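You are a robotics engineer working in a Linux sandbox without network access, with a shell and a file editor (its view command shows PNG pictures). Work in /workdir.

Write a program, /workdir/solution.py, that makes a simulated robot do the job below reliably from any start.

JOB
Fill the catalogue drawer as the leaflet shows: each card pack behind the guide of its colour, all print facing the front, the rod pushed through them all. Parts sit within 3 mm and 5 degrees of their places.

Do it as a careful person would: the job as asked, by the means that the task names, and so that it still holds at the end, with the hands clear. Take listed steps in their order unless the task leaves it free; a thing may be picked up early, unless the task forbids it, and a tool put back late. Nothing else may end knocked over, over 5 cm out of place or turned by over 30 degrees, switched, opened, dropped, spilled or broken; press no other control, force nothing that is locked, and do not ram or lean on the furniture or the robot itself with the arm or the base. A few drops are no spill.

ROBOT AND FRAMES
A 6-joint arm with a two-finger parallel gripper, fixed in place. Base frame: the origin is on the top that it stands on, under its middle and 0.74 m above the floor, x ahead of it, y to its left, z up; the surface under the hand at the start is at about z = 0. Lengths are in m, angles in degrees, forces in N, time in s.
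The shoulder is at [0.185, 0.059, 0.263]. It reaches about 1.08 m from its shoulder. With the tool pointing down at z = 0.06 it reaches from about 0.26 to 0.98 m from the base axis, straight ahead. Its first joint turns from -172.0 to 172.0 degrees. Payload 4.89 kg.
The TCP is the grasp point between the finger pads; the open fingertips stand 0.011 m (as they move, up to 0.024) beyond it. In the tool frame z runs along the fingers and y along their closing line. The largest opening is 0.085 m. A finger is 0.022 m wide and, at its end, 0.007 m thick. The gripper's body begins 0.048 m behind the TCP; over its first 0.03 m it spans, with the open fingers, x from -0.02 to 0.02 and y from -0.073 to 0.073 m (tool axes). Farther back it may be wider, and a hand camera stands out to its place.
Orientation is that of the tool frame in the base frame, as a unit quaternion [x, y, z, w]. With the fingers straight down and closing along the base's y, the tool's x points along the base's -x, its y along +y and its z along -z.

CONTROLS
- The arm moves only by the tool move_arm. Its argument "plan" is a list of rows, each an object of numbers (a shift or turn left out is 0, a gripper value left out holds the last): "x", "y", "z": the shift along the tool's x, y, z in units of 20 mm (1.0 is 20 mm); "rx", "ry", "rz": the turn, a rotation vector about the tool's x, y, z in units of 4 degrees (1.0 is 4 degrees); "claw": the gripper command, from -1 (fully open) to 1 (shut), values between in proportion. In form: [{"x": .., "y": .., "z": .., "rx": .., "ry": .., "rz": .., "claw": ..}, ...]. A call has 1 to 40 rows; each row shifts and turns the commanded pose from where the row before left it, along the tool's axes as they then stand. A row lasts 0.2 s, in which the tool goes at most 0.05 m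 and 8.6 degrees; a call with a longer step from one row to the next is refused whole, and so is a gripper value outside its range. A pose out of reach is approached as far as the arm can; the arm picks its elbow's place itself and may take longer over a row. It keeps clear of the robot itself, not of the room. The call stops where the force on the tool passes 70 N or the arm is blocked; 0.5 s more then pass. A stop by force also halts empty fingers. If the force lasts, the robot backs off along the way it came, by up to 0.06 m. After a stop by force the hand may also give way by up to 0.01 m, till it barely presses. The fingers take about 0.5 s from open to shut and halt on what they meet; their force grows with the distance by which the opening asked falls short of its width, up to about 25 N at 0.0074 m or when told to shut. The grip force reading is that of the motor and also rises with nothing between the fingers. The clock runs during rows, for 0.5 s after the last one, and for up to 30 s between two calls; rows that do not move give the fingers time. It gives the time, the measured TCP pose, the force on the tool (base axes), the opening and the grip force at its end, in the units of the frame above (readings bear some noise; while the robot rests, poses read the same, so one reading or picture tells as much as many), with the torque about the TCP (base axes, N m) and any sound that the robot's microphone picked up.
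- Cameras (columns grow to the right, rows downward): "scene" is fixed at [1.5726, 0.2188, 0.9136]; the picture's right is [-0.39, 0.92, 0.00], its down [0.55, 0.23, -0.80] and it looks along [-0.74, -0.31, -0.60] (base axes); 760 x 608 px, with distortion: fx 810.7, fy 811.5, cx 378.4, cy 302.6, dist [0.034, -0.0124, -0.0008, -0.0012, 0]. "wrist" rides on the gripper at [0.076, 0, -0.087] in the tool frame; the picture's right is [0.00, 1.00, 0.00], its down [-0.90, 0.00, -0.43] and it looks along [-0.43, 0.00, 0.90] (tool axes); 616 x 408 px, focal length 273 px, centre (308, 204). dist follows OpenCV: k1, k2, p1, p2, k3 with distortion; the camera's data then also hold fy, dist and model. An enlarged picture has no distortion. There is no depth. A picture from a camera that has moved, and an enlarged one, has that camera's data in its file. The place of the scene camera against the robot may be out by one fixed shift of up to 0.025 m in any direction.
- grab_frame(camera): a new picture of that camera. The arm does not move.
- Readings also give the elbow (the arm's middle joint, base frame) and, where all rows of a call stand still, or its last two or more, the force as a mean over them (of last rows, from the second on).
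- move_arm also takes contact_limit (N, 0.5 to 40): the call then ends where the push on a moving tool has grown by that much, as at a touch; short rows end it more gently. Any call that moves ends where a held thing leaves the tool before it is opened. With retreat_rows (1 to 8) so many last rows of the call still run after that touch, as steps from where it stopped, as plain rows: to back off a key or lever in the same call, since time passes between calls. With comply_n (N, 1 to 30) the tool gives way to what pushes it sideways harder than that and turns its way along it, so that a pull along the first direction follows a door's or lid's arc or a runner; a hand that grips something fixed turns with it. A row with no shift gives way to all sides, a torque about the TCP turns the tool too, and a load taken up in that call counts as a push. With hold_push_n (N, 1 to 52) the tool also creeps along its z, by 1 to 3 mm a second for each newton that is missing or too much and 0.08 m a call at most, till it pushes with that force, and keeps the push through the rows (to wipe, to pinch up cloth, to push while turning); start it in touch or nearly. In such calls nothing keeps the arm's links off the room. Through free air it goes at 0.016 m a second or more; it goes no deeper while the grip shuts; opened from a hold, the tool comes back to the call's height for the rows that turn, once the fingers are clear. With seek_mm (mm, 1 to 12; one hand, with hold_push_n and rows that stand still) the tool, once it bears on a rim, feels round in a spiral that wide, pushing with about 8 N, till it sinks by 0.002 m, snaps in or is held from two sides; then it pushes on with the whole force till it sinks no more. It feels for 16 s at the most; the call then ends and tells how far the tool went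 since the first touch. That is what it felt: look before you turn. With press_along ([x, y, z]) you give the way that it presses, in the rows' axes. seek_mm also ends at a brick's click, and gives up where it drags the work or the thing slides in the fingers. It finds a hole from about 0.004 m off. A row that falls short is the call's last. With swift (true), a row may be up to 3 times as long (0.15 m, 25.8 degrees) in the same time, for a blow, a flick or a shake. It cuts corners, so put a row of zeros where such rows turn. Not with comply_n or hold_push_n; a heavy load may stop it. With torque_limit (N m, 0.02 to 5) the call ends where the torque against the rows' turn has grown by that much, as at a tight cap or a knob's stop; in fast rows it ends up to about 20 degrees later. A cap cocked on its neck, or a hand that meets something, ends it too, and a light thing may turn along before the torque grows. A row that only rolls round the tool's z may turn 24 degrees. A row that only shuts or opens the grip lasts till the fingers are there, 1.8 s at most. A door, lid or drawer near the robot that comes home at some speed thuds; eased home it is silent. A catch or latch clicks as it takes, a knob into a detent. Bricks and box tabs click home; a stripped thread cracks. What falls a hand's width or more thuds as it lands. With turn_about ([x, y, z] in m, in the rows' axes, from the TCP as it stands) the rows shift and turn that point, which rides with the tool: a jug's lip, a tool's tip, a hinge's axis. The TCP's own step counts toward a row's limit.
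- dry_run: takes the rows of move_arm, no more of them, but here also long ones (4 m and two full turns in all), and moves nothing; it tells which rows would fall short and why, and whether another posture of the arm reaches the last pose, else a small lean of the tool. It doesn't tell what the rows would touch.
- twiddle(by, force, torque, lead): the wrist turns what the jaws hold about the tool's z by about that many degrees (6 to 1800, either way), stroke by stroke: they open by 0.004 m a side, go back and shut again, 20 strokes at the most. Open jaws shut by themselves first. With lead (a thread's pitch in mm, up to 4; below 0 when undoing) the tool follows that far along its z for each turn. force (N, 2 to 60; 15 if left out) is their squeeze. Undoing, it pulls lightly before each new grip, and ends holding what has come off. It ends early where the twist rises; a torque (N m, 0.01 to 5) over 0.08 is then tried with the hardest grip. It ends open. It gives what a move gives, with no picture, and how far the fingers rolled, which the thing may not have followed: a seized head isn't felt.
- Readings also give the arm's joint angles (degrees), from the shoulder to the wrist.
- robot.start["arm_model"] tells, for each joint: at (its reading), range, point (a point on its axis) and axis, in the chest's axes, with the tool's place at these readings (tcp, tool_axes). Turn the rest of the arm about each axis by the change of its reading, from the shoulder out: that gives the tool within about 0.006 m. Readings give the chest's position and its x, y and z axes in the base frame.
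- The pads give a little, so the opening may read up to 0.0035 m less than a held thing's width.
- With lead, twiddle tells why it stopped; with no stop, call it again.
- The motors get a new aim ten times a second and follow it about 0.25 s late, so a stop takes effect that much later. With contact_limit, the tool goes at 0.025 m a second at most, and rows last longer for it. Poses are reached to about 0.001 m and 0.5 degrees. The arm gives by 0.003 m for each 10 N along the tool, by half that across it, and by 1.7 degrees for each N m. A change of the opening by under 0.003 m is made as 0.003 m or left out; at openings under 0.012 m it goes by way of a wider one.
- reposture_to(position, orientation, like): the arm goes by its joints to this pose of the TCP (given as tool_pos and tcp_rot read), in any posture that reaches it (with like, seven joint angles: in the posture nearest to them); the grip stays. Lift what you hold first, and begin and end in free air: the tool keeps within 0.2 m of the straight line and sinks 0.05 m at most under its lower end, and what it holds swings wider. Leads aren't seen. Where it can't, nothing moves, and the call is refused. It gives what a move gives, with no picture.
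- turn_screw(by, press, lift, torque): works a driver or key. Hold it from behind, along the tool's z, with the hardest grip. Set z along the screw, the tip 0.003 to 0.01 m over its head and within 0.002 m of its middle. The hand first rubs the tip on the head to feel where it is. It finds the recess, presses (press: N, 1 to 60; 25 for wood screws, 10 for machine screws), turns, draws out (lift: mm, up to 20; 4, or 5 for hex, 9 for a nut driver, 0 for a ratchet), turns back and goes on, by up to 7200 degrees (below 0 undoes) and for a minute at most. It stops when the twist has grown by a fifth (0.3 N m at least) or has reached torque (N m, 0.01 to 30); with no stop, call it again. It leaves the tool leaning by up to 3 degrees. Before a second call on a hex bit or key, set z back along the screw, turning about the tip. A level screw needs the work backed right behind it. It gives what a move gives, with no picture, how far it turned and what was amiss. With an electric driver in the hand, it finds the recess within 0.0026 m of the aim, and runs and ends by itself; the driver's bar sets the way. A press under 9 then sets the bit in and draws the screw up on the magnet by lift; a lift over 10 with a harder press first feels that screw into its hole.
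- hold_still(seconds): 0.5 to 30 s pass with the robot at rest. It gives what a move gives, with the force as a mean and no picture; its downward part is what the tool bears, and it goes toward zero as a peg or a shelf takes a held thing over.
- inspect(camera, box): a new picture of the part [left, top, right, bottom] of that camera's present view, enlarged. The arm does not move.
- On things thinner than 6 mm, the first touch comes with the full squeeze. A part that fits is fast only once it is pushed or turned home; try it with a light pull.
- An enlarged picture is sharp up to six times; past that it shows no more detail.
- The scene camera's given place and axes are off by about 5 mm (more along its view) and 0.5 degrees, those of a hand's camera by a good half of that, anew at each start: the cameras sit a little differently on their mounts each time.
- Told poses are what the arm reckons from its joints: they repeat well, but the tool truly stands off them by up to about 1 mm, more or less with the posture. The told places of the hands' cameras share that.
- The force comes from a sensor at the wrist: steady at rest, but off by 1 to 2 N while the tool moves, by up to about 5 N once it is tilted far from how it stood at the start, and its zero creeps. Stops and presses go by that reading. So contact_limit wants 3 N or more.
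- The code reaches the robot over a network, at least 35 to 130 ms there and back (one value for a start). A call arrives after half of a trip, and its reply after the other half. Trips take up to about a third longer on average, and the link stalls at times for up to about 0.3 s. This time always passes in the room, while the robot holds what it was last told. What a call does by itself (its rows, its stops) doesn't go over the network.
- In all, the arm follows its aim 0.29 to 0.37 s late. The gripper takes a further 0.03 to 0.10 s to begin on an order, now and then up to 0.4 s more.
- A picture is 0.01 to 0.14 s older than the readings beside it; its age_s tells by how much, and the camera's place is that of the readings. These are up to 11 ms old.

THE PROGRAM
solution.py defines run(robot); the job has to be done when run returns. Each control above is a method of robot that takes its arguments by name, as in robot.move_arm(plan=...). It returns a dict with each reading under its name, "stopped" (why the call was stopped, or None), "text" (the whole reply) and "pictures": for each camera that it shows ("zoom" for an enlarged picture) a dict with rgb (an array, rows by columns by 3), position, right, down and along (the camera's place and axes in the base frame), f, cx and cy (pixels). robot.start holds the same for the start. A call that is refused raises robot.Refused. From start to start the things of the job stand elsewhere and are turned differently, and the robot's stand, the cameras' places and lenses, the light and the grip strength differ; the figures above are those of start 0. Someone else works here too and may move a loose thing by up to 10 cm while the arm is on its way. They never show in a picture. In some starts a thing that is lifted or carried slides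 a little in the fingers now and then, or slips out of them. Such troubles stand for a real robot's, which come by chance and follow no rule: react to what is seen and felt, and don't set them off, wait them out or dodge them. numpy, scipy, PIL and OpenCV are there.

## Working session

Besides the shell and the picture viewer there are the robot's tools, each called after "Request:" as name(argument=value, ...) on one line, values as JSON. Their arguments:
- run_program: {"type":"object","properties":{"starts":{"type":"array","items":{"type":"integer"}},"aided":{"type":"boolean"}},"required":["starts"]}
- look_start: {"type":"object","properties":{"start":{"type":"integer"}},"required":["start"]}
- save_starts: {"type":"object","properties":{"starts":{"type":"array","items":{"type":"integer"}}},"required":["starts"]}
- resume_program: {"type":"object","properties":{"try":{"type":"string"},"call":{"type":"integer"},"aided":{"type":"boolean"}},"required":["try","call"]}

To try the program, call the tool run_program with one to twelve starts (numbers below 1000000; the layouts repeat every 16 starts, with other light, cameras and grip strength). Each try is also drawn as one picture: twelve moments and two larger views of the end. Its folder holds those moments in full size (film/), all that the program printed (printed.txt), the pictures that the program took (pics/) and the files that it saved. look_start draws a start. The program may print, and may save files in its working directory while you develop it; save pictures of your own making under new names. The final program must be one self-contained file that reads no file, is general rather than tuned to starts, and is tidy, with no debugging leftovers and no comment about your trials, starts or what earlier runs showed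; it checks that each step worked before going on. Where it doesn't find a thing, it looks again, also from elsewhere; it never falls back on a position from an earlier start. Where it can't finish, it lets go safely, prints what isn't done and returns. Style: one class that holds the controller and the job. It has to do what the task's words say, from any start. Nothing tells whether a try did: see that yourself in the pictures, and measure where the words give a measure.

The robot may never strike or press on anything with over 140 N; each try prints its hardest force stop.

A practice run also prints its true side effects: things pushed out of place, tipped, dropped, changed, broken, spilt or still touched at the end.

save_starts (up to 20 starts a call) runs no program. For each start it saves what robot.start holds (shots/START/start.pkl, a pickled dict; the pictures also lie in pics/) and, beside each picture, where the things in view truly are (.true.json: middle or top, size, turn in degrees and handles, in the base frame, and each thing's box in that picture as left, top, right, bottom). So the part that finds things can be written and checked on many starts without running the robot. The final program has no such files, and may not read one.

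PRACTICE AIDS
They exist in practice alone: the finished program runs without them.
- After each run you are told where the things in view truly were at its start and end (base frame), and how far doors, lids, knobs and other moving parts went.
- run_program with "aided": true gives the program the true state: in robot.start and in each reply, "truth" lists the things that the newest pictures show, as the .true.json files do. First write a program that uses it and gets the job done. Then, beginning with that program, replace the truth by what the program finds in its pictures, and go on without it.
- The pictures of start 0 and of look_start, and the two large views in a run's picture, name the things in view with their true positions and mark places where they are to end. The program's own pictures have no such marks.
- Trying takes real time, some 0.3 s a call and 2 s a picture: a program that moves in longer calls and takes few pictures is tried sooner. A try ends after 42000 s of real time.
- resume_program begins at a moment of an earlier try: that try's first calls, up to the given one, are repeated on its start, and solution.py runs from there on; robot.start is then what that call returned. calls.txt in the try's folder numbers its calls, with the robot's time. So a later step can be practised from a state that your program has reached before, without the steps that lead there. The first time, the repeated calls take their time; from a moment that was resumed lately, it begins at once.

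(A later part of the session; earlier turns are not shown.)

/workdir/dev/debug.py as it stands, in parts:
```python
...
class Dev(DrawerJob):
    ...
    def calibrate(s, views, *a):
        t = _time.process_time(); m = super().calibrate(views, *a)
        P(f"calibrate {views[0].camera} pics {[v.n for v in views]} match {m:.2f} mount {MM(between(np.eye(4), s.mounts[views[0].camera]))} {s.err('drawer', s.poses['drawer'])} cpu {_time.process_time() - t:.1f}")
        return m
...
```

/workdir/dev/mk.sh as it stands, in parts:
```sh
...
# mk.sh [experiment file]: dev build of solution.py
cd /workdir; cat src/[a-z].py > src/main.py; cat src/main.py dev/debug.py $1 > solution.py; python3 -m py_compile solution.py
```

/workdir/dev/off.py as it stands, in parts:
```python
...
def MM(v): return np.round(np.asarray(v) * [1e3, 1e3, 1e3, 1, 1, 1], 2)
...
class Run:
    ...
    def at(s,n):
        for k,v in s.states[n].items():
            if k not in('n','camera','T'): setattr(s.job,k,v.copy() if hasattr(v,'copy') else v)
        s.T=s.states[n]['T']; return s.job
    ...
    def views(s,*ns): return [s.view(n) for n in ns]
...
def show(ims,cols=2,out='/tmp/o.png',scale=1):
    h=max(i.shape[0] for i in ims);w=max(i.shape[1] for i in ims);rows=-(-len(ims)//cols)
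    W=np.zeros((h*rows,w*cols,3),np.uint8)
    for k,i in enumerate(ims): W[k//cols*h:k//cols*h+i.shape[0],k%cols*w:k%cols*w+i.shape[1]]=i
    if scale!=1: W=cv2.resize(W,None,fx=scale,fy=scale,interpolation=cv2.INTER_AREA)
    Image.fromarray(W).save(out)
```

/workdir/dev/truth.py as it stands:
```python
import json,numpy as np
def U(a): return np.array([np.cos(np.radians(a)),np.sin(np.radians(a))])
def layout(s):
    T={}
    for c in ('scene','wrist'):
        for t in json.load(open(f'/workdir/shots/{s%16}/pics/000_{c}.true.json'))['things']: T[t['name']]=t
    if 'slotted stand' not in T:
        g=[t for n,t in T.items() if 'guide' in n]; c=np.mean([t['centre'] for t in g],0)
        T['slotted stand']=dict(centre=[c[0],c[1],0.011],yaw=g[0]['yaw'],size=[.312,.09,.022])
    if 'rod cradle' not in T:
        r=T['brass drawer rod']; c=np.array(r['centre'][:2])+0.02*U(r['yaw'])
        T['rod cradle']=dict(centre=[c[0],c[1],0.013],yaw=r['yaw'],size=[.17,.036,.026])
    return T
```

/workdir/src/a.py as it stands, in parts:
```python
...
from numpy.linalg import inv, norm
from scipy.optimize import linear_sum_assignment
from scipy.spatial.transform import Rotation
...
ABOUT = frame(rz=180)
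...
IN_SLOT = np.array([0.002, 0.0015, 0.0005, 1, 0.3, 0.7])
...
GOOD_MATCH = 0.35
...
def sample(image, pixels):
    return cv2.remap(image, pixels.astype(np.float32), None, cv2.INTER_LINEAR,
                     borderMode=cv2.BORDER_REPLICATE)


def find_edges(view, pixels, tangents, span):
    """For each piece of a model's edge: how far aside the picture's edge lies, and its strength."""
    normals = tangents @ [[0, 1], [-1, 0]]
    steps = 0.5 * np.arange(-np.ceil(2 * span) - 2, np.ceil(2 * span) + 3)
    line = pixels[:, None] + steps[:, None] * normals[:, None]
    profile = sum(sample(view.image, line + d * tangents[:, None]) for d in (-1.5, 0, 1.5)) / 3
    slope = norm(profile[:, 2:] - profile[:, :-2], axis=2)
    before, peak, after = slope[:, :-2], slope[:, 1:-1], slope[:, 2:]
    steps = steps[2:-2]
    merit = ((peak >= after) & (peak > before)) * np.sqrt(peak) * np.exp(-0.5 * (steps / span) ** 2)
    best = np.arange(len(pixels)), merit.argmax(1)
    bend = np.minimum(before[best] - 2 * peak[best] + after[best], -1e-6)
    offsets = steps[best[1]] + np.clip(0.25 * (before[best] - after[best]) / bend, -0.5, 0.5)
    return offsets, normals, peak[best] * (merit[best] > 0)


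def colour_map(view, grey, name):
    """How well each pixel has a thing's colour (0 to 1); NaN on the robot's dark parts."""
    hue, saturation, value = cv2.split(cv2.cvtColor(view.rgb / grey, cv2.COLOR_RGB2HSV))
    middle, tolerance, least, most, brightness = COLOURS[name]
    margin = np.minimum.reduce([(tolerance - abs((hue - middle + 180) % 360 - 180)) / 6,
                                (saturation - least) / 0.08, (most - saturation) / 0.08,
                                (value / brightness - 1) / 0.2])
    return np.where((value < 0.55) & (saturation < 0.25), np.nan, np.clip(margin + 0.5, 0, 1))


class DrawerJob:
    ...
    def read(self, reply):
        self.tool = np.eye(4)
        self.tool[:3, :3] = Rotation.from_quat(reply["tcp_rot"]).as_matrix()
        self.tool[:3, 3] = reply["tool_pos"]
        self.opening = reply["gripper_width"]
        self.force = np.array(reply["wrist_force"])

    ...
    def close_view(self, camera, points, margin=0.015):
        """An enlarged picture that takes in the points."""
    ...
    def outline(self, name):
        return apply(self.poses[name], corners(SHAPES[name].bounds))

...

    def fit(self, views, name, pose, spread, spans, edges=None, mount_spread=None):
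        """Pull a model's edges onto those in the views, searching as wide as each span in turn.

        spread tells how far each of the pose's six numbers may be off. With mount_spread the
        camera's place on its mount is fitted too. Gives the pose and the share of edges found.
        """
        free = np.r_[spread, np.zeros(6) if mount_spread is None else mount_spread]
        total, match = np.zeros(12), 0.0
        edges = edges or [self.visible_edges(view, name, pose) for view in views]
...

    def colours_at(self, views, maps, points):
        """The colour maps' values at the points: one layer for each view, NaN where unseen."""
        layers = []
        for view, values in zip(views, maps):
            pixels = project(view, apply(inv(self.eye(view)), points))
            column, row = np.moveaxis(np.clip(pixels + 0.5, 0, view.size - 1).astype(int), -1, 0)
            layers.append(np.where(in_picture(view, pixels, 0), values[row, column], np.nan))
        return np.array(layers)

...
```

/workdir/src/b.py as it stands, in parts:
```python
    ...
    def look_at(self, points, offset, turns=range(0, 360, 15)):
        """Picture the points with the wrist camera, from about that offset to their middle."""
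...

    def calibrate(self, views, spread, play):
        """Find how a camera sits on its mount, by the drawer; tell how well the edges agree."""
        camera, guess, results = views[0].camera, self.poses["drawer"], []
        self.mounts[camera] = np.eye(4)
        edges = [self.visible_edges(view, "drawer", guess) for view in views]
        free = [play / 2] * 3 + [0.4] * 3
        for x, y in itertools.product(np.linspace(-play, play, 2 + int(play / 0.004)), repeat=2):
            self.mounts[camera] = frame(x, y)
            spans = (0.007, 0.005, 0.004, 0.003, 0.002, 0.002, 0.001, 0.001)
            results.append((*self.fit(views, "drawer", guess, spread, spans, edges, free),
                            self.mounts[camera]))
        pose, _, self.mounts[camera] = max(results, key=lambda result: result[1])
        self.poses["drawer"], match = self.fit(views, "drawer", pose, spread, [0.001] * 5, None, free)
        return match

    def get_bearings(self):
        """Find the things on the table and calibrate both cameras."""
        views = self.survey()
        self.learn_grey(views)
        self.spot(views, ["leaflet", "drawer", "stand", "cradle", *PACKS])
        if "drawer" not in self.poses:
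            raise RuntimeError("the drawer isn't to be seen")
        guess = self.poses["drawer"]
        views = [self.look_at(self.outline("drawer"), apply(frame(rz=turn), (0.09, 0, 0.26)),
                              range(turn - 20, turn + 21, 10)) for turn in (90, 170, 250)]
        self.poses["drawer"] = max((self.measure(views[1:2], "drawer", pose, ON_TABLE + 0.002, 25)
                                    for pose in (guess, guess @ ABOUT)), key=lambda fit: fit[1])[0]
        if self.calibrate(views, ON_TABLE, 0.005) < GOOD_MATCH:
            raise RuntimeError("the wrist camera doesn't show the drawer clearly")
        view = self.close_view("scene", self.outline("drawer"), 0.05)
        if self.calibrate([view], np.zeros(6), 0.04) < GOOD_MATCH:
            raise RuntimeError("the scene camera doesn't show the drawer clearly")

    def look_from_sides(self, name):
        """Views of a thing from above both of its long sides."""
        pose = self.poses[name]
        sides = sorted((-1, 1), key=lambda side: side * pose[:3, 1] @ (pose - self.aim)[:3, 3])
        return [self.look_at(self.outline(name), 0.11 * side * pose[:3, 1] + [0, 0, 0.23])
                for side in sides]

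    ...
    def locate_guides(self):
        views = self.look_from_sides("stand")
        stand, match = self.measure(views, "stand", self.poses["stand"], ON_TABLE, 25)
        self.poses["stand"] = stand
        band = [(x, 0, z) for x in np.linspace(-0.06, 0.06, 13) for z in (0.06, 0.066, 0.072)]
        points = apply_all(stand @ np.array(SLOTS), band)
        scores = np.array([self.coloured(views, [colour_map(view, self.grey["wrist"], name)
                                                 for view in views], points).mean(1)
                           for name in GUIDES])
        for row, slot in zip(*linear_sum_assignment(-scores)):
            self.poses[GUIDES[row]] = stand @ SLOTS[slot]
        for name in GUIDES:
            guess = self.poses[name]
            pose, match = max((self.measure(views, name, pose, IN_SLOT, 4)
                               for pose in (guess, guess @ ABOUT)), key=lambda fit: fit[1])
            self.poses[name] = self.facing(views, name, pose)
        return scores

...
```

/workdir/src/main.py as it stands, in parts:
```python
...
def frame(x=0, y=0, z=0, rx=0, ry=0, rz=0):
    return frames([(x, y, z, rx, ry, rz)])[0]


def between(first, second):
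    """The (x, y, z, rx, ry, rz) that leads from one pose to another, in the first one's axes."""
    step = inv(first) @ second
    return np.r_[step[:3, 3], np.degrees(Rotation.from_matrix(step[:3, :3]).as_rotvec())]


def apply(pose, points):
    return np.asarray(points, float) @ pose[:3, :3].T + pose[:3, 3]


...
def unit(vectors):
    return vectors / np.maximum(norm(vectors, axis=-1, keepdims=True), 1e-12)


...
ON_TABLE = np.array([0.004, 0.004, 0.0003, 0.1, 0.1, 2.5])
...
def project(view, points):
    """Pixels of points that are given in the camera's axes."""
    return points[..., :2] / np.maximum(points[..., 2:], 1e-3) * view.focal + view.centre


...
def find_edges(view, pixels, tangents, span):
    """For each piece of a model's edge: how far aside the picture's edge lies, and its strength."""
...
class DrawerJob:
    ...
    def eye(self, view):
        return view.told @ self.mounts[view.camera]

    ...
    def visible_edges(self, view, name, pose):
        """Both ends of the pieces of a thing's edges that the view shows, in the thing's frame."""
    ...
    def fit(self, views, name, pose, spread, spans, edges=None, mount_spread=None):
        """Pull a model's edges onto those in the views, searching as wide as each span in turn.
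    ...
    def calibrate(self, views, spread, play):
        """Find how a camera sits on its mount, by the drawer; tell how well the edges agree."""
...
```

View /tmp/o.png

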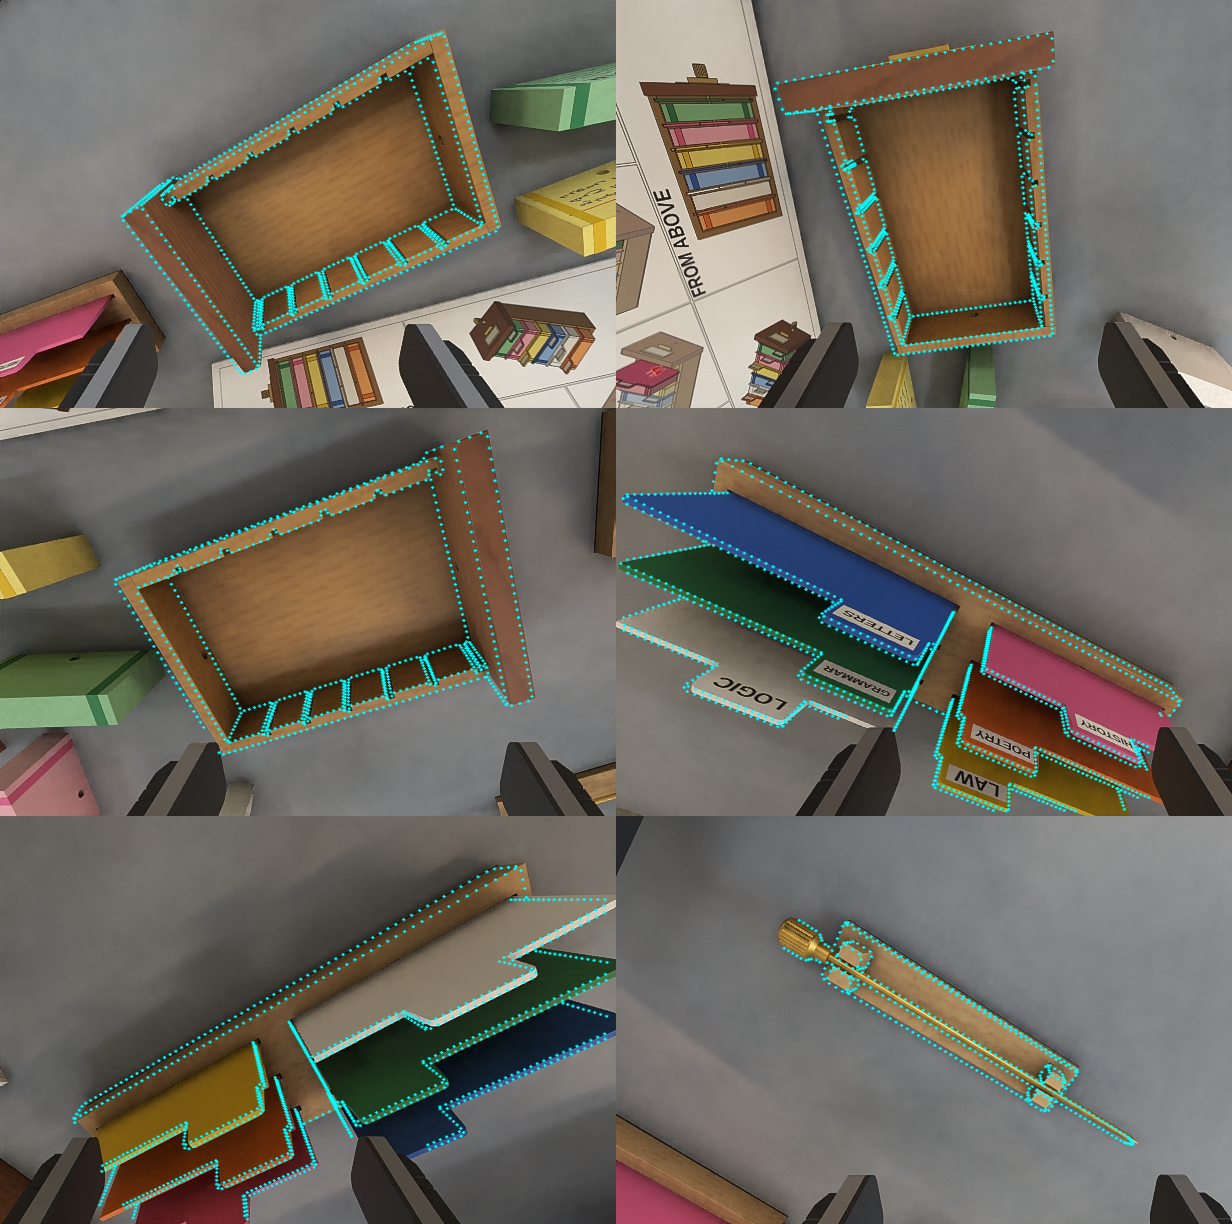

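```bash
cd /workdir && cat > /tmp/t.py <<'E'
import sys; sys.path.insert(0,'/workdir/dev')
from off import *
for d,m in (('007_start9',frame(-.0018,-.00252,.00247)),('007_start0',np.eye(4))):
    r=Run(d); j=r.at(16); j.poses.update({k:v for k,v in r.true.items() if k!='leaflet'})
    V=r.views(12,14,16)
    print(j.calibrate(V,ON_TABLE,0.005),MM(between(np.eye(4),j.mounts['wrist'])),MM(between(r.true['drawer'],j.poses['drawer'])))
    for nm,V in (('drawer',V),('stand',r.views(19,21)),('orange guide',r.views(19,21)),('white guide',r.views(19,21)),('rod',r.views(23,25)),('blue pack',r.views(27,29)),('white pack',r.views(31,33))):
        pose,mt=j.fit(V,nm,r.true[nm],ON_TABLE,(0.002,0.001,0.001,0.001))
        out=[]
        for p in (pose,pose@frame(0.013,0.017,rz=7)):
            S=[]
            for v in V:
                a,b=j.visible_edges(v,nm,p); T=inv(j.eye(v))@p; px=project(v,apply(T,a)); tg=unit(project(v,apply(T,b))-px)
                S+=list(find_edges(v,px,tg,2)[2])
            out.append(np.percentile(S,[10,25,50,75,90]).round(1))
        print(nm,round(mt,2),MM(between(r.true[nm],pose)),*out)
E
python3 /tmp/t.py
```

```text
0.8810282283449108 [-2.42 -2.01  2.06 -0.09 -0.2  -0.15] [-0.27 -0.69  0.04 -0.01 -0.03  0.51]
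drawer 0.85 [-0.24 -0.63  0.07 -0.   -0.01  0.45] [ 7.2 14.6 25.3 36.5 48.6] [ 0.3  0.9  1.9  4.  12.2]
stand 0.73 [ 0.45 -0.17  0.37 -0.01  0.01  0.24] [ 5.9  8.8 13.8 22.5 26.2] [ 0.5  0.9  2.1  5.7 13.9]
orange guide 0.64 [ 0.15 -0.57  0.29 -0.   -0.01  0.67] [12.7 20.7 34.8 47.1 57.4] [ 0.4  1.   1.7  2.9 31.8]
white guide 0.6 [ 0.37 -0.06  0.17  0.01 -0.03  0.55] [ 0.4  9.  30.9 43.4 96.7] [0.3 0.4 0.7 1.2 5.5]
rod 0.61 [-0.17  0.11 -0.04 -0.   -0.06  0.11] [ 9.8 13.5 20.  27.4 43. ] [ 0.   0.5  1.9  7.  26. ]
blue pack 0.92 [ 0.02 -0.64  0.59 -0.01 -0.    0.72] [ 7.3 13.3 21.7 31.4 35.7] [ 0.3  0.4  0.7  1.1 14.2]
white pack 0.57 [-0.02  0.7  -0.27  0.06  0.01  0.76] [ 1.8 20.3 31.  48.9 56.3] [0.2 0.4 0.6 1.2 5.3]
0.88781542663787 [ 0.63  1.24  1.42 -0.28  0.16 -0.2 ] [-0.56 -0.21  0.04 -0.02  0.01  0.37]
drawer 0.88 [-0.52 -0.21  0.04 -0.01  0.01  0.35] [ 7.4 14.  22.8 34.7 44.9] [ 0.4  0.9  1.9  3.8 11.2]
stand 0.72 [-0.07  0.29  0.23  0.02  0.01  0.15] [ 5.8 10.6 15.1 19.  22.1] [ 0.4  1.1  2.2  5.8 14.4]
orange guide 0.81 [-0.15  0.05  0.34 -0.   -0.02  0.37] [17.  23.9 34.2 45.8 55.6] [ 0.6  1.2  2.1  3.7 27.5]
white guide 0.64 [-0.42  0.55  0.29  0.01 -0.    0.58] [11.3 25.1 35.9 48.4 96. ] [0.4 0.6 1.  1.5 5.8]
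rod 0.48 [-0.64  0.03  0.01 -0.    0.    0.11] [ 0.  10.9 24.3 34.  41.7] [ 0.   0.8  1.7  4.9 23.3]
blue pack 0.57 [-0.19 -1.    0.13 -0.06  0.01  0.08] [ 3.5 11.6 22.4 32.  39.8] [ 0.4  0.7  1.1  2.  17.9]
white pack 0.81 [-0.36  0.13  0.54 -0.03  0.03  0.57] [ 4.9 10.  36.4 42.3 66.1] [0.3 0.5 0.9 1.6 4.2]
```

```bash
cd /workdir && python3 - <<'E'
s=open('src/a.py').read()
a=s.index('def find_edges'); b=s.index('def colour_map')
s=s[:a]+'''def scan_edges(view, to_camera, starts, ends, span):
    """Look for edges on a line across each piece of a model's edge, span to either side.

    Gives the steps along that line in pixels, the clarity (0 to 1) and exact place of the edge at
    each step, and how many pixels the piece moves with each number of its pose and the camera's.
    """
    local = apply(to_camera, starts)
    pixels = project(view, local)
    tangents = unit(project(view, apply(to_camera, ends)) - pixels)
    normals = tangents @ [[0, 1], [-1, 0]]
    scale = view.focal / np.maximum(local[:, 2], 0.02)
    count = np.ceil(2 * max(span * scale.mean(), 2)) + 2
    steps = 0.5 * np.arange(-count, count + 1)
    line = pixels[:, None] + steps[:, None] * normals[:, None]
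    profile = sum(sample(view.image, line + d * tangents[:, None]) for d in (-1.5, 0, 1.5)) / 3
    contrast = norm(profile[:, 2:] - profile[:, :-2], axis=2)
    before, peak, after = contrast[:, :-2], contrast[:, 1:-1], contrast[:, 2:]
    fine = np.clip(0.25 * (before - after) / np.minimum(before - 2 * peak + after, -1e-6), -1, 1)
    plane = np.c_[normals, -(normals * (pixels - view.centre)).sum(1) / view.focal]
    own = plane @ to_camera[:3, :3]
    slopes = np.c_[own, np.radians(np.cross(starts, own)), -plane, np.radians(np.cross(plane, local))]
    return SimpleNamespace(steps=steps[2:-2], places=steps[2:-2] + fine, scale=scale.mean(),
                           clarity=((peak >= after) & (peak > before)) * np.clip(peak / 6 - 0.5, 0, 1),
                           slopes=slopes * scale[:, None], pieces=np.arange(len(starts)))


'''+s[b:]
a=s.index('    def fit(self'); b=s.index('    def colours_at')
s=s[:a]+'''    def scan(self, views, edges, pose, span):
        return [scan_edges(view, inv(self.eye(view)) @ pose, starts, ends, span)
                for view, (starts, ends) in zip(views, edges) if len(starts)]

    def hunt(self, scans, free):
        """Of many random changes, in units of free, the one that brings most edges near edges."""
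        changes = self.random.normal(size=(3000, 12)) * np.linspace(0, 2, 3000)[:, None] ** 0.5
        gaps = [distance_transform_edt(scan.clarity < 0.6, sampling=(1e4, 0.5)) for scan in scans]
        typical = np.mean([norm(scan.slopes * free, axis=1).mean() / scan.scale for scan in scans])
        for tolerance in np.geomspace(0.0008 + 0.25 * typical, 0.0005, 5):
            score = -0.003 * (changes ** 2).sum(1) * sum(map(len, gaps))
            for scan, gap in zip(scans, gaps):
                merit = np.exp(-0.5 * (gap / scan.scale / tolerance) ** 2)
                merit -= 0.5 * merit.mean(1, keepdims=True)
                step = np.rint(2 * (changes @ (scan.slopes * free).T - scan.steps[0])).astype(int)
                score += merit[scan.pieces, np.clip(step, 0, len(scan.steps) - 1)].sum(1)
            best = changes[np.argsort(-score)[:50]]
            changes = np.repeat(best, 30, axis=0)
            changes += self.random.normal(size=changes.shape) * 0.7 * tolerance / typical
        return best[0]

    def measure(self, views, name, guess, spread, play=np.zeros(6)):
        """Fit a thing's edges to the views; give its pose and the share of its edges that show.

        spread tells how far each of the pose's six numbers may be off. With play, which tells
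        the same of the camera on its mount, that is fitted too.
        """
        free, total = np.r_[spread, play], np.zeros(12)
        camera, pose, match = views[0].camera, guess, 0.0
        for span in (None, None, 0.0015, 0.001, 0.001, 0.001, 0.001):
            if span != 0.001:
                edges = [self.visible_edges(view, name, pose) for view in views]
            scans = self.scan(views, edges, pose, span or 0.01 + 3.5 * free[[0, 1, 2, 6]].max())
            if not scans:
                return guess, 0.0
            if span is None:
                step = self.hunt(scans, free)
            else:
                step, match = self.settle(scans, free, total)
            total += step
            pose = pose @ frame(*(free * step)[:6])
            self.mounts[camera] = self.mounts[camera] @ frame(*(free * step)[6:])
        return pose, match

    @staticmethod
    def settle(scans, free, total):
        """A robust least-squares step onto the nearest edges, and the share that lie on one."""
        normal, pull, found = np.eye(12), -total, []
        for scan in scans:
            best = scan.pieces, (scan.clarity / (1 + (2 * scan.places / scan.steps[0]) ** 2)).argmax(1)
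            offsets, clarity = scan.places[best], scan.clarity[best]
            noise = np.hypot(0.4, 0.00015 * scan.scale)
            found.extend(clarity * np.exp(-0.5 * (offsets / (noise + 0.0005 * scan.scale)) ** 2))
            weights = clarity / (1 + (offsets / noise / 2) ** 2) ** 2 * min(1, 40 / len(offsets))
            slopes = scan.slopes * free / noise
            normal = normal + slopes.T @ (weights[:, None] * slopes)
            pull = pull + slopes.T @ (weights * offsets / noise)
        return np.linalg.solve(normal, pull), sum(found) / max(len(found), 20)

'''+s[b:]
s=s.replace('from scipy.optimize import','from scipy.ndimage import distance_transform_edt\nfrom scipy.optimize import')
open('src/a.py','w').write(s)
s=open('src/b.py').read()
a=s.index('    def calibrate'); b=s.index('    def get_bearings')
s=s[:a]+'''    def calibrate(self, views, guesses, spread, play):
        """Find how a camera sits on its mount, by the drawer's edges."""
        camera, results = views[0].camera, []
        for guess in 2 * guesses:
            self.mounts[camera] = np.eye(4)
            fit = self.measure(views, "drawer", guess, spread, [play] * 3 + [0.4] * 3)
            results.append((*fit, self.mounts[camera]))
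        self.poses["drawer"], match, self.mounts[camera] = max(results, key=lambda fit: fit[1])
        if match < GOOD_MATCH:
            raise RuntimeError(f"the {camera} camera doesn't show the drawer clearly")

'''+s[b:]
a=s.index('        guess = self.poses["drawer"]\n'); b=s.index('    def look_from_sides')
s=s[:a]+'''        guess = self.poses["drawer"]
        views = [self.look_at(self.outline("drawer"), (x, y, 0.26), range(turn - 20, turn + 21, 10))
                 for x, y, turn in ((0.09, 0.09, 90), (-0.11, 0.09, 175), (-0.11, -0.08, 185),
                                    (0.06, -0.09, 255))]
        self.calibrate(views, [guess, guess @ frame(x=-0.008, rz=180)], ON_TABLE, 0.003)
        view = self.close_view("scene", self.outline("drawer"), 0.05)
        self.calibrate([view], [self.poses["drawer"]], np.zeros(6), 0.016)

'''+s[b:]
s=s.replace(', 25)',')').replace('IN_SLOT, 4)','IN_SLOT)')
open('src/b.py','w').write(s)
s=open('dev/debug.py').read()
s=s.replace(" match {m:.2f} mount"," mount")
open('dev/debug.py','w').write(s)
E
sed -i 's/^ON_TABLE = .*/ON_TABLE = np.array([0.005, 0.005, 0.0003, 0.1, 0.1, 3])/; s/^GOOD_MATCH = .*/GOOD_MATCH = 0.5/' src/a.py
cat > /tmp/t.py <<'E'
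import sys,time; sys.path.insert(0,'/workdir/dev')
from off import *
rng=np.random.default_rng(1)
for d in ('007_start9','007_start0'):
    r=Run(d); j=r.at(16); j.poses.update({k:v for k,v in r.true.items() if k!='leaflet'})
    V=r.views(12,14,16)
    for k in range(3):
        t=time.time(); g=r.true['drawer']@frame(*rng.normal(size=6)*ON_TABLE*1.5)
        j.calibrate(V,[g,g@frame(x=-.008,rz=180)],ON_TABLE,0.003); print(MM(between(np.eye(4),j.mounts['wrist'])),MM(between(r.true['drawer'],j.poses['drawer'])),time.time()-t)
    for k in range(4):
        j.mounts['scene']=np.eye(4); print(j.measure(r.views(17),'drawer',j.poses['drawer'],np.zeros(6),[.016]*3+[.4]*3)[1],MM(between(np.eye(4),j.mounts['scene'])))
    for nm,V,sp in (('drawer',V[:1],ON_TABLE),('stand',r.views(19,21),ON_TABLE),('orange guide',r.views(19,21),IN_SLOT),('white guide',r.views(19,21),IN_SLOT),('cradle',r.views(23,25),ON_TABLE),('rod',r.views(23,25),IN_SLOT),('blue pack',r.views(27,29),ON_TABLE),('white pack',r.views(31,33),ON_TABLE)):
        res=[];t=time.time()
        for k in range(12):
            pose,mt=j.measure(V,nm,r.true[nm]@frame(*rng.normal(size=6)*sp*1.5*[1,1,0,0,0,1]),sp); res.append((mt,norm(between(r.true[nm],pose)[:3])*1e3))
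        t=(time.time()-t)/12
        print(nm,np.array(res).T[0],np.array(res).T[1].max().round(1),'flip',round(j.measure(V,nm,r.true[nm]@ABOUT,sp)[1],2),'off',round(j.measure(V,nm,r.true[nm]@frame(.04,.04,rz=20),sp)[1],2),round(j.measure(V,nm,r.true[nm]@frame(.05,0),sp)[1],2),round(t,2))
E
python3 /tmp/t.py
```

```text
[-2.27 -2.14  1.87 -0.12 -0.24 -0.08] [-0.27 -0.72  0.2  -0.13  0.05  0.43] 1.7131683826446533
[-2.3  -2.    1.93 -0.09 -0.23 -0.11] [-0.25 -0.65  0.19  0.01 -0.02  0.47] 1.6293902397155762
[-2.28 -2.16  2.26 -0.09 -0.23 -0.1 ] [-0.24 -0.63 -0.19  0.04 -0.02  0.45] 1.5900967121124268
0.9189820479871065 [14.15 18.94 11.    0.53 -0.17 -0.57]
0.9194180634077219 [14.14 18.93 11.    0.53 -0.17 -0.57]
0.9185554812193355 [14.17 18.83 10.98  0.52 -0.17 -0.57]
0.9196603336002266 [14.17 18.88 10.99  0.52 -0.17 -0.57]
drawer [0.82 0.54 0.82 0.82 0.82 0.82 0.82 0.82 0.82 0.82 0.82 0.82] 33.2 flip 0.58 off 0.18 0.49 0.14
stand [0.82 0.82 0.81 0.7  0.82 0.82 0.82 0.82 0.82 0.81 0.82 0.81] 11.8 flip 0.82 off 0.1 0.68 0.06
orange guide [0.9 0.9 0.9 0.9 0.9 0.9 0.9 0.9 0.9 0.9 0.9 0.9] 2.0 flip 0.64 off 0.13 0.47 0.07
white guide [0.91 0.91 0.91 0.91 0.91 0.91 0.91 0.91 0.91 0.91 0.91 0.91] 1.2 flip 0.91 off 0.18 0.26 0.06
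cradle [0.9 0.9 0.9 0.9 0.9 0.9 0.9 0.9 0.9 0.9 0.9 0.9] 1.1 flip 0.9 off 0.12 0.46 0.1
rod [0.86 0.86 0.86 0.86 0.86 0.81 0.85 0.85 0.86 0.81 0.86 0.86] 4.2 flip 0.68 off 0.16 0.63 0.06
blue pack [0.93 0.93 0.93 0.93 0.93 0.93 0.93 0.93 0.93 0.93 0.93 0.93] 0.7 flip 0.93 off 0.17 0.51 0.08
white pack [0.96 0.73 0.96 0.96 0.96 0.96 0.96 0.96 0.96 0.96 0.96 0.96] 14.4 flip 0.96 off 0.13 0.57 0.09
[ 1.1   0.94  1.59 -0.31  0.06 -0.09] [-0.57 -0.12 -0.24  0.1   0.07  0.24] 1.5073437690734863
[ 0.76  1.5   0.65 -0.3   0.15 -0.23] [-0.58 -0.19  0.84  0.02  0.05  0.41] 1.5109467506408691
[ 1.02  0.57  1.82 -0.36  0.06 -0.01] [-0.65 -0.18 -0.62 -0.04  0.21  0.17] 1.5092737674713135
0.9170888540468504 [-12.42  -6.42  14.69  -0.27  -0.08   0.19]
0.9172793235732632 [-12.4   -6.33  14.7   -0.27  -0.08   0.19]
0.9172846213853495 [-12.4   -6.26  14.7   -0.26  -0.08   0.19]
0.9173147808691673 [-12.38  -6.34  14.7   -0.27  -0.08   0.19]
drawer [0.83 0.83 0.83 0.83 0.83 0.83 0.83 0.83 0.83 0.83 0.83 0.83] 0.7 flip 0.53 off 0.11 0.53 0.16
stand [0.84 0.85 0.84 0.71 0.76 0.84 0.84 0.85 0.85 0.84 0.84 0.84] 30.7 flip 0.84 off 0.15 0.7 0.07
orange guide [0.9  0.9  0.89 0.89 0.9  0.9  0.9  0.89 0.89 0.89 0.9  0.9 ] 0.7 flip 0.63 off 0.25 0.38 0.07
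white guide [0.89 0.89 0.88 0.88 0.89 0.89 0.88 0.89 0.88 0.88 0.88 0.89] 0.9 flip 0.89 off 0.19 0.28 0.06
cradle [0.83 0.83 0.83 0.83 0.83 0.84 0.84 0.83 0.83 0.83 0.84 0.83] 1.0 flip 0.84 off 0.1 0.43 0.11
rod [0.83 0.78 0.78 0.83 0.83 0.83 0.83 0.83 0.76 0.84 0.78 0.83] 9.3 flip 0.66 off 0.14 0.62 0.06
blue pack [0.86 0.86 0.86 0.86 0.86 0.86 0.86 0.66 0.86 0.86 0.86 0.86] 14.4 flip 0.86 off 0.13 0.46 0.09
white pack [0.91 0.91 0.91 0.91 0.91 0.91 0.91 0.91 0.91 0.91 0.91 0.31] 29.6 flip 0.91 off 0.1 0.54 0.1
```

```bash
cd /workdir && python3 - <<'E'
s=open('src/a.py').read()
a=s.index('    def hunt(self'); b=s.index('    def measure')
s=s[:a]+'''    def hunt(self, scans, free, total):
        """Of many random changes, in units of free, the one that brings most edges near edges."""
        changes = self.random.normal(size=(3000, 12)) * np.linspace(0, 2, 3000)[:, None] ** 0.5
        gaps = [distance_transform_edt(scan.clarity < 0.6, sampling=(1e4, 0.5)) for scan in scans]
        typical = np.mean([norm(scan.slopes * free, axis=1).mean() / scan.scale for scan in scans])
        for tolerance in np.geomspace(0.0008 + 0.25 * typical, 0.0005, 7):
            score = -0.003 * ((total + changes) ** 2).sum(1)
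            for scan, gap, share in zip(scans, gaps, importance(scans, free)):
                merit = np.exp(-0.5 * (gap / scan.scale / tolerance) ** 2)
                merit -= 0.5 * merit.mean(1, keepdims=True)
                step = np.rint(2 * (changes @ (scan.slopes * free).T - scan.steps[0])).astype(int)
                score += merit[scan.pieces, np.clip(step, 0, len(scan.steps) - 1)] @ share
            best = changes[np.argsort(-score)[:50]]
            leaps = np.where(self.random.random((1500, 12)) < 0.1, 2, 0.7 * tolerance / typical)
            changes = np.repeat(best, 30, axis=0) + self.random.normal(size=(1500, 12)) * leaps
        return best[0]

'''+s[b:]
s=s.replace("step = self.hunt(scans, free)","step = self.hunt(scans, free, total)")
a=s.index('    @staticmethod\n    def settle'); b=s.index('    def colours_at')
s=s[:a]+s[b:]
s=s.replace("self.settle(","settle(")
s=s.replace('''def colour_map(''','''def importance(scans, free):
    """Each piece's share in fixing the pose: a short end may count as much as a long side."""
    slopes = [scan.slopes * free / scan.scale / 0.001 for scan in scans]
    every = np.concatenate(slopes)
    doubt = inv(every.T @ every / len(every) + 0.3 * np.eye(12))
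    shares = [(part @ doubt * part).sum(1) + 0.5 for part in slopes]
    return [part / sum(map(np.sum, shares)) for part in shares]


def settle(scans, free, total):
    """A robust least-squares step onto the nearest edges, and the share that lie on one."""
    normal, pull, match = np.eye(12), -total, 0.0
    for scan, share in zip(scans, importance(scans, free)):
        best = scan.pieces, (scan.clarity / (1 + (2 * scan.places / scan.steps[0]) ** 2)).argmax(1)
        offsets, clarity = scan.places[best], scan.clarity[best]
        noise = np.hypot(0.4, 0.00015 * scan.scale)
        match += share @ (clarity * np.exp(-0.5 * (offsets / (noise + 0.0005 * scan.scale)) ** 2))
        weights = clarity / (1 + (offsets / noise / 2) ** 2) ** 2 * min(1, 40 / len(offsets))
        slopes = scan.slopes * free / noise
        normal = normal + slopes.T @ (weights[:, None] * slopes)
        pull = pull + slopes.T @ (weights * offsets / noise)
    return np.linalg.solve(normal, pull), match


def colour_map(''')
open('src/a.py','w').write(s)
E
python3 /tmp/t.py | cut -c1-130
```

```text
[-2.27 -2.14  1.87 -0.12 -0.24 -0.08] [-0.28 -0.72  0.2  -0.13  0.05  0.43] 1.7676515579223633
[-2.3  -2.    1.93 -0.09 -0.23 -0.12] [-0.25 -0.65  0.19  0.01 -0.02  0.47] 1.9059882164001465
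[-2.27 -2.17  2.26 -0.09 -0.24 -0.1 ] [-0.24 -0.63 -0.19  0.04 -0.02  0.45] 1.898758888244629
0.922315411347224 [14.13 18.97 11.01  0.53 -0.17 -0.57]
0.9221405765371798 [14.13 18.94 11.01  0.53 -0.17 -0.57]
0.9228867574511399 [14.18 18.83 10.98  0.52 -0.17 -0.57]
0.922950880046404 [14.15 18.96 11.    0.53 -0.17 -0.57]
drawer [0.83 0.83 0.83 0.83 0.83 0.83 0.83 0.83 0.83 0.83 0.83 0.83] 0.7 flip 0.53 off 0.16 0.47 0.18
stand [0.81 0.83 0.82 0.82 0.82 0.81 0.82 0.81 0.82 0.83 0.82 0.81] 1.0 flip 0.81 off 0.1 0.46 0.08
orange guide [0.9 0.9 0.9 0.9 0.9 0.9 0.9 0.9 0.9 0.9 0.9 0.9] 2.1 flip 0.62 off 0.14 0.49 0.08
white guide [0.9  0.89 0.89 0.89 0.89 0.9  0.89 0.9  0.89 0.89 0.89 0.9 ] 1.2 flip 0.89 off 0.15 0.24 0.08
cradle [0.89 0.89 0.89 0.89 0.89 0.89 0.88 0.88 0.89 0.89 0.88 0.88] 1.1 flip 0.89 off 0.08 0.35 0.12
rod [0.87 0.87 0.88 0.87 0.88 0.79 0.88 0.87 0.8  0.8  0.88 0.8 ] 4.3 flip 0.62 off 0.2 0.49 0.07
blue pack [0.92 0.92 0.92 0.92 0.92 0.92 0.92 0.92 0.92 0.92 0.92 0.92] 0.7 flip 0.92 off 0.14 0.46 0.11
white pack [0.95 0.73 0.95 0.95 0.95 0.95 0.95 0.95 0.95 0.95 0.95 0.95] 14.4 flip 0.95 off 0.11 0.47 0.11
[ 1.11  0.95  1.59 -0.31  0.05 -0.09] [-0.57 -0.11 -0.23  0.1   0.06  0.23] 1.9987168312072754
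[ 0.76  1.47  0.65 -0.31  0.15 -0.23] [-0.58 -0.19  0.84  0.02  0.06  0.4 ] 1.999847412109375
[ 1.04  0.56  1.82 -0.36  0.06 -0.02] [-0.65 -0.19 -0.62 -0.04  0.21  0.18] 2.0821139812469482
0.9252676458714546 [-12.29  -6.16  14.71  -0.26  -0.08   0.19]
0.9251878139667555 [-12.31  -6.43  14.69  -0.27  -0.08   0.19]
0.9260163369653289 [-12.29  -6.33  14.7   -0.27  -0.08   0.19]
0.9245875016341389 [-12.31  -6.06  14.72  -0.26  -0.08   0.19]
drawer [0.85 0.86 0.86 0.85 0.85 0.86 0.86 0.85 0.86 0.86 0.85 0.86] 0.7 flip 0.47 off 0.12 0.51 0.18
stand [0.87 0.88 0.87 0.58 0.87 0.87 0.87 0.87 0.87 0.87 0.87 0.87] 24.0 flip 0.87 off 0.12 0.48 0.07
orange guide [0.89 0.89 0.89 0.89 0.89 0.89 0.89 0.89 0.89 0.89 0.89 0.89] 0.7 flip 0.61 off 0.21 0.38 0.08
white guide [0.86 0.86 0.86 0.86 0.86 0.85 0.86 0.86 0.85 0.86 0.86 0.86] 0.9 flip 0.86 off 0.2 0.29 0.07
cradle [0.81 0.81 0.82 0.82 0.82 0.81 0.82 0.81 0.81 0.81 0.81 0.81] 0.9 flip 0.81 off 0.08 0.33 0.11
rod [0.83 0.74 0.76 0.84 0.62 0.84 0.84 0.84 0.71 0.84 0.73 0.84] 10.1 flip 0.59 off 0.19 0.51 0.07
blue pack [0.85 0.85 0.85 0.85 0.85 0.85 0.85 0.64 0.85 0.85 0.85 0.85] 14.3 flip 0.85 off 0.11 0.43 0.1
white pack [0.9  0.9  0.89 0.89 0.9  0.9  0.89 0.89 0.9  0.9  0.9  0.89] 0.4 flip 0.9 off 0.08 0.41 0.11
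```

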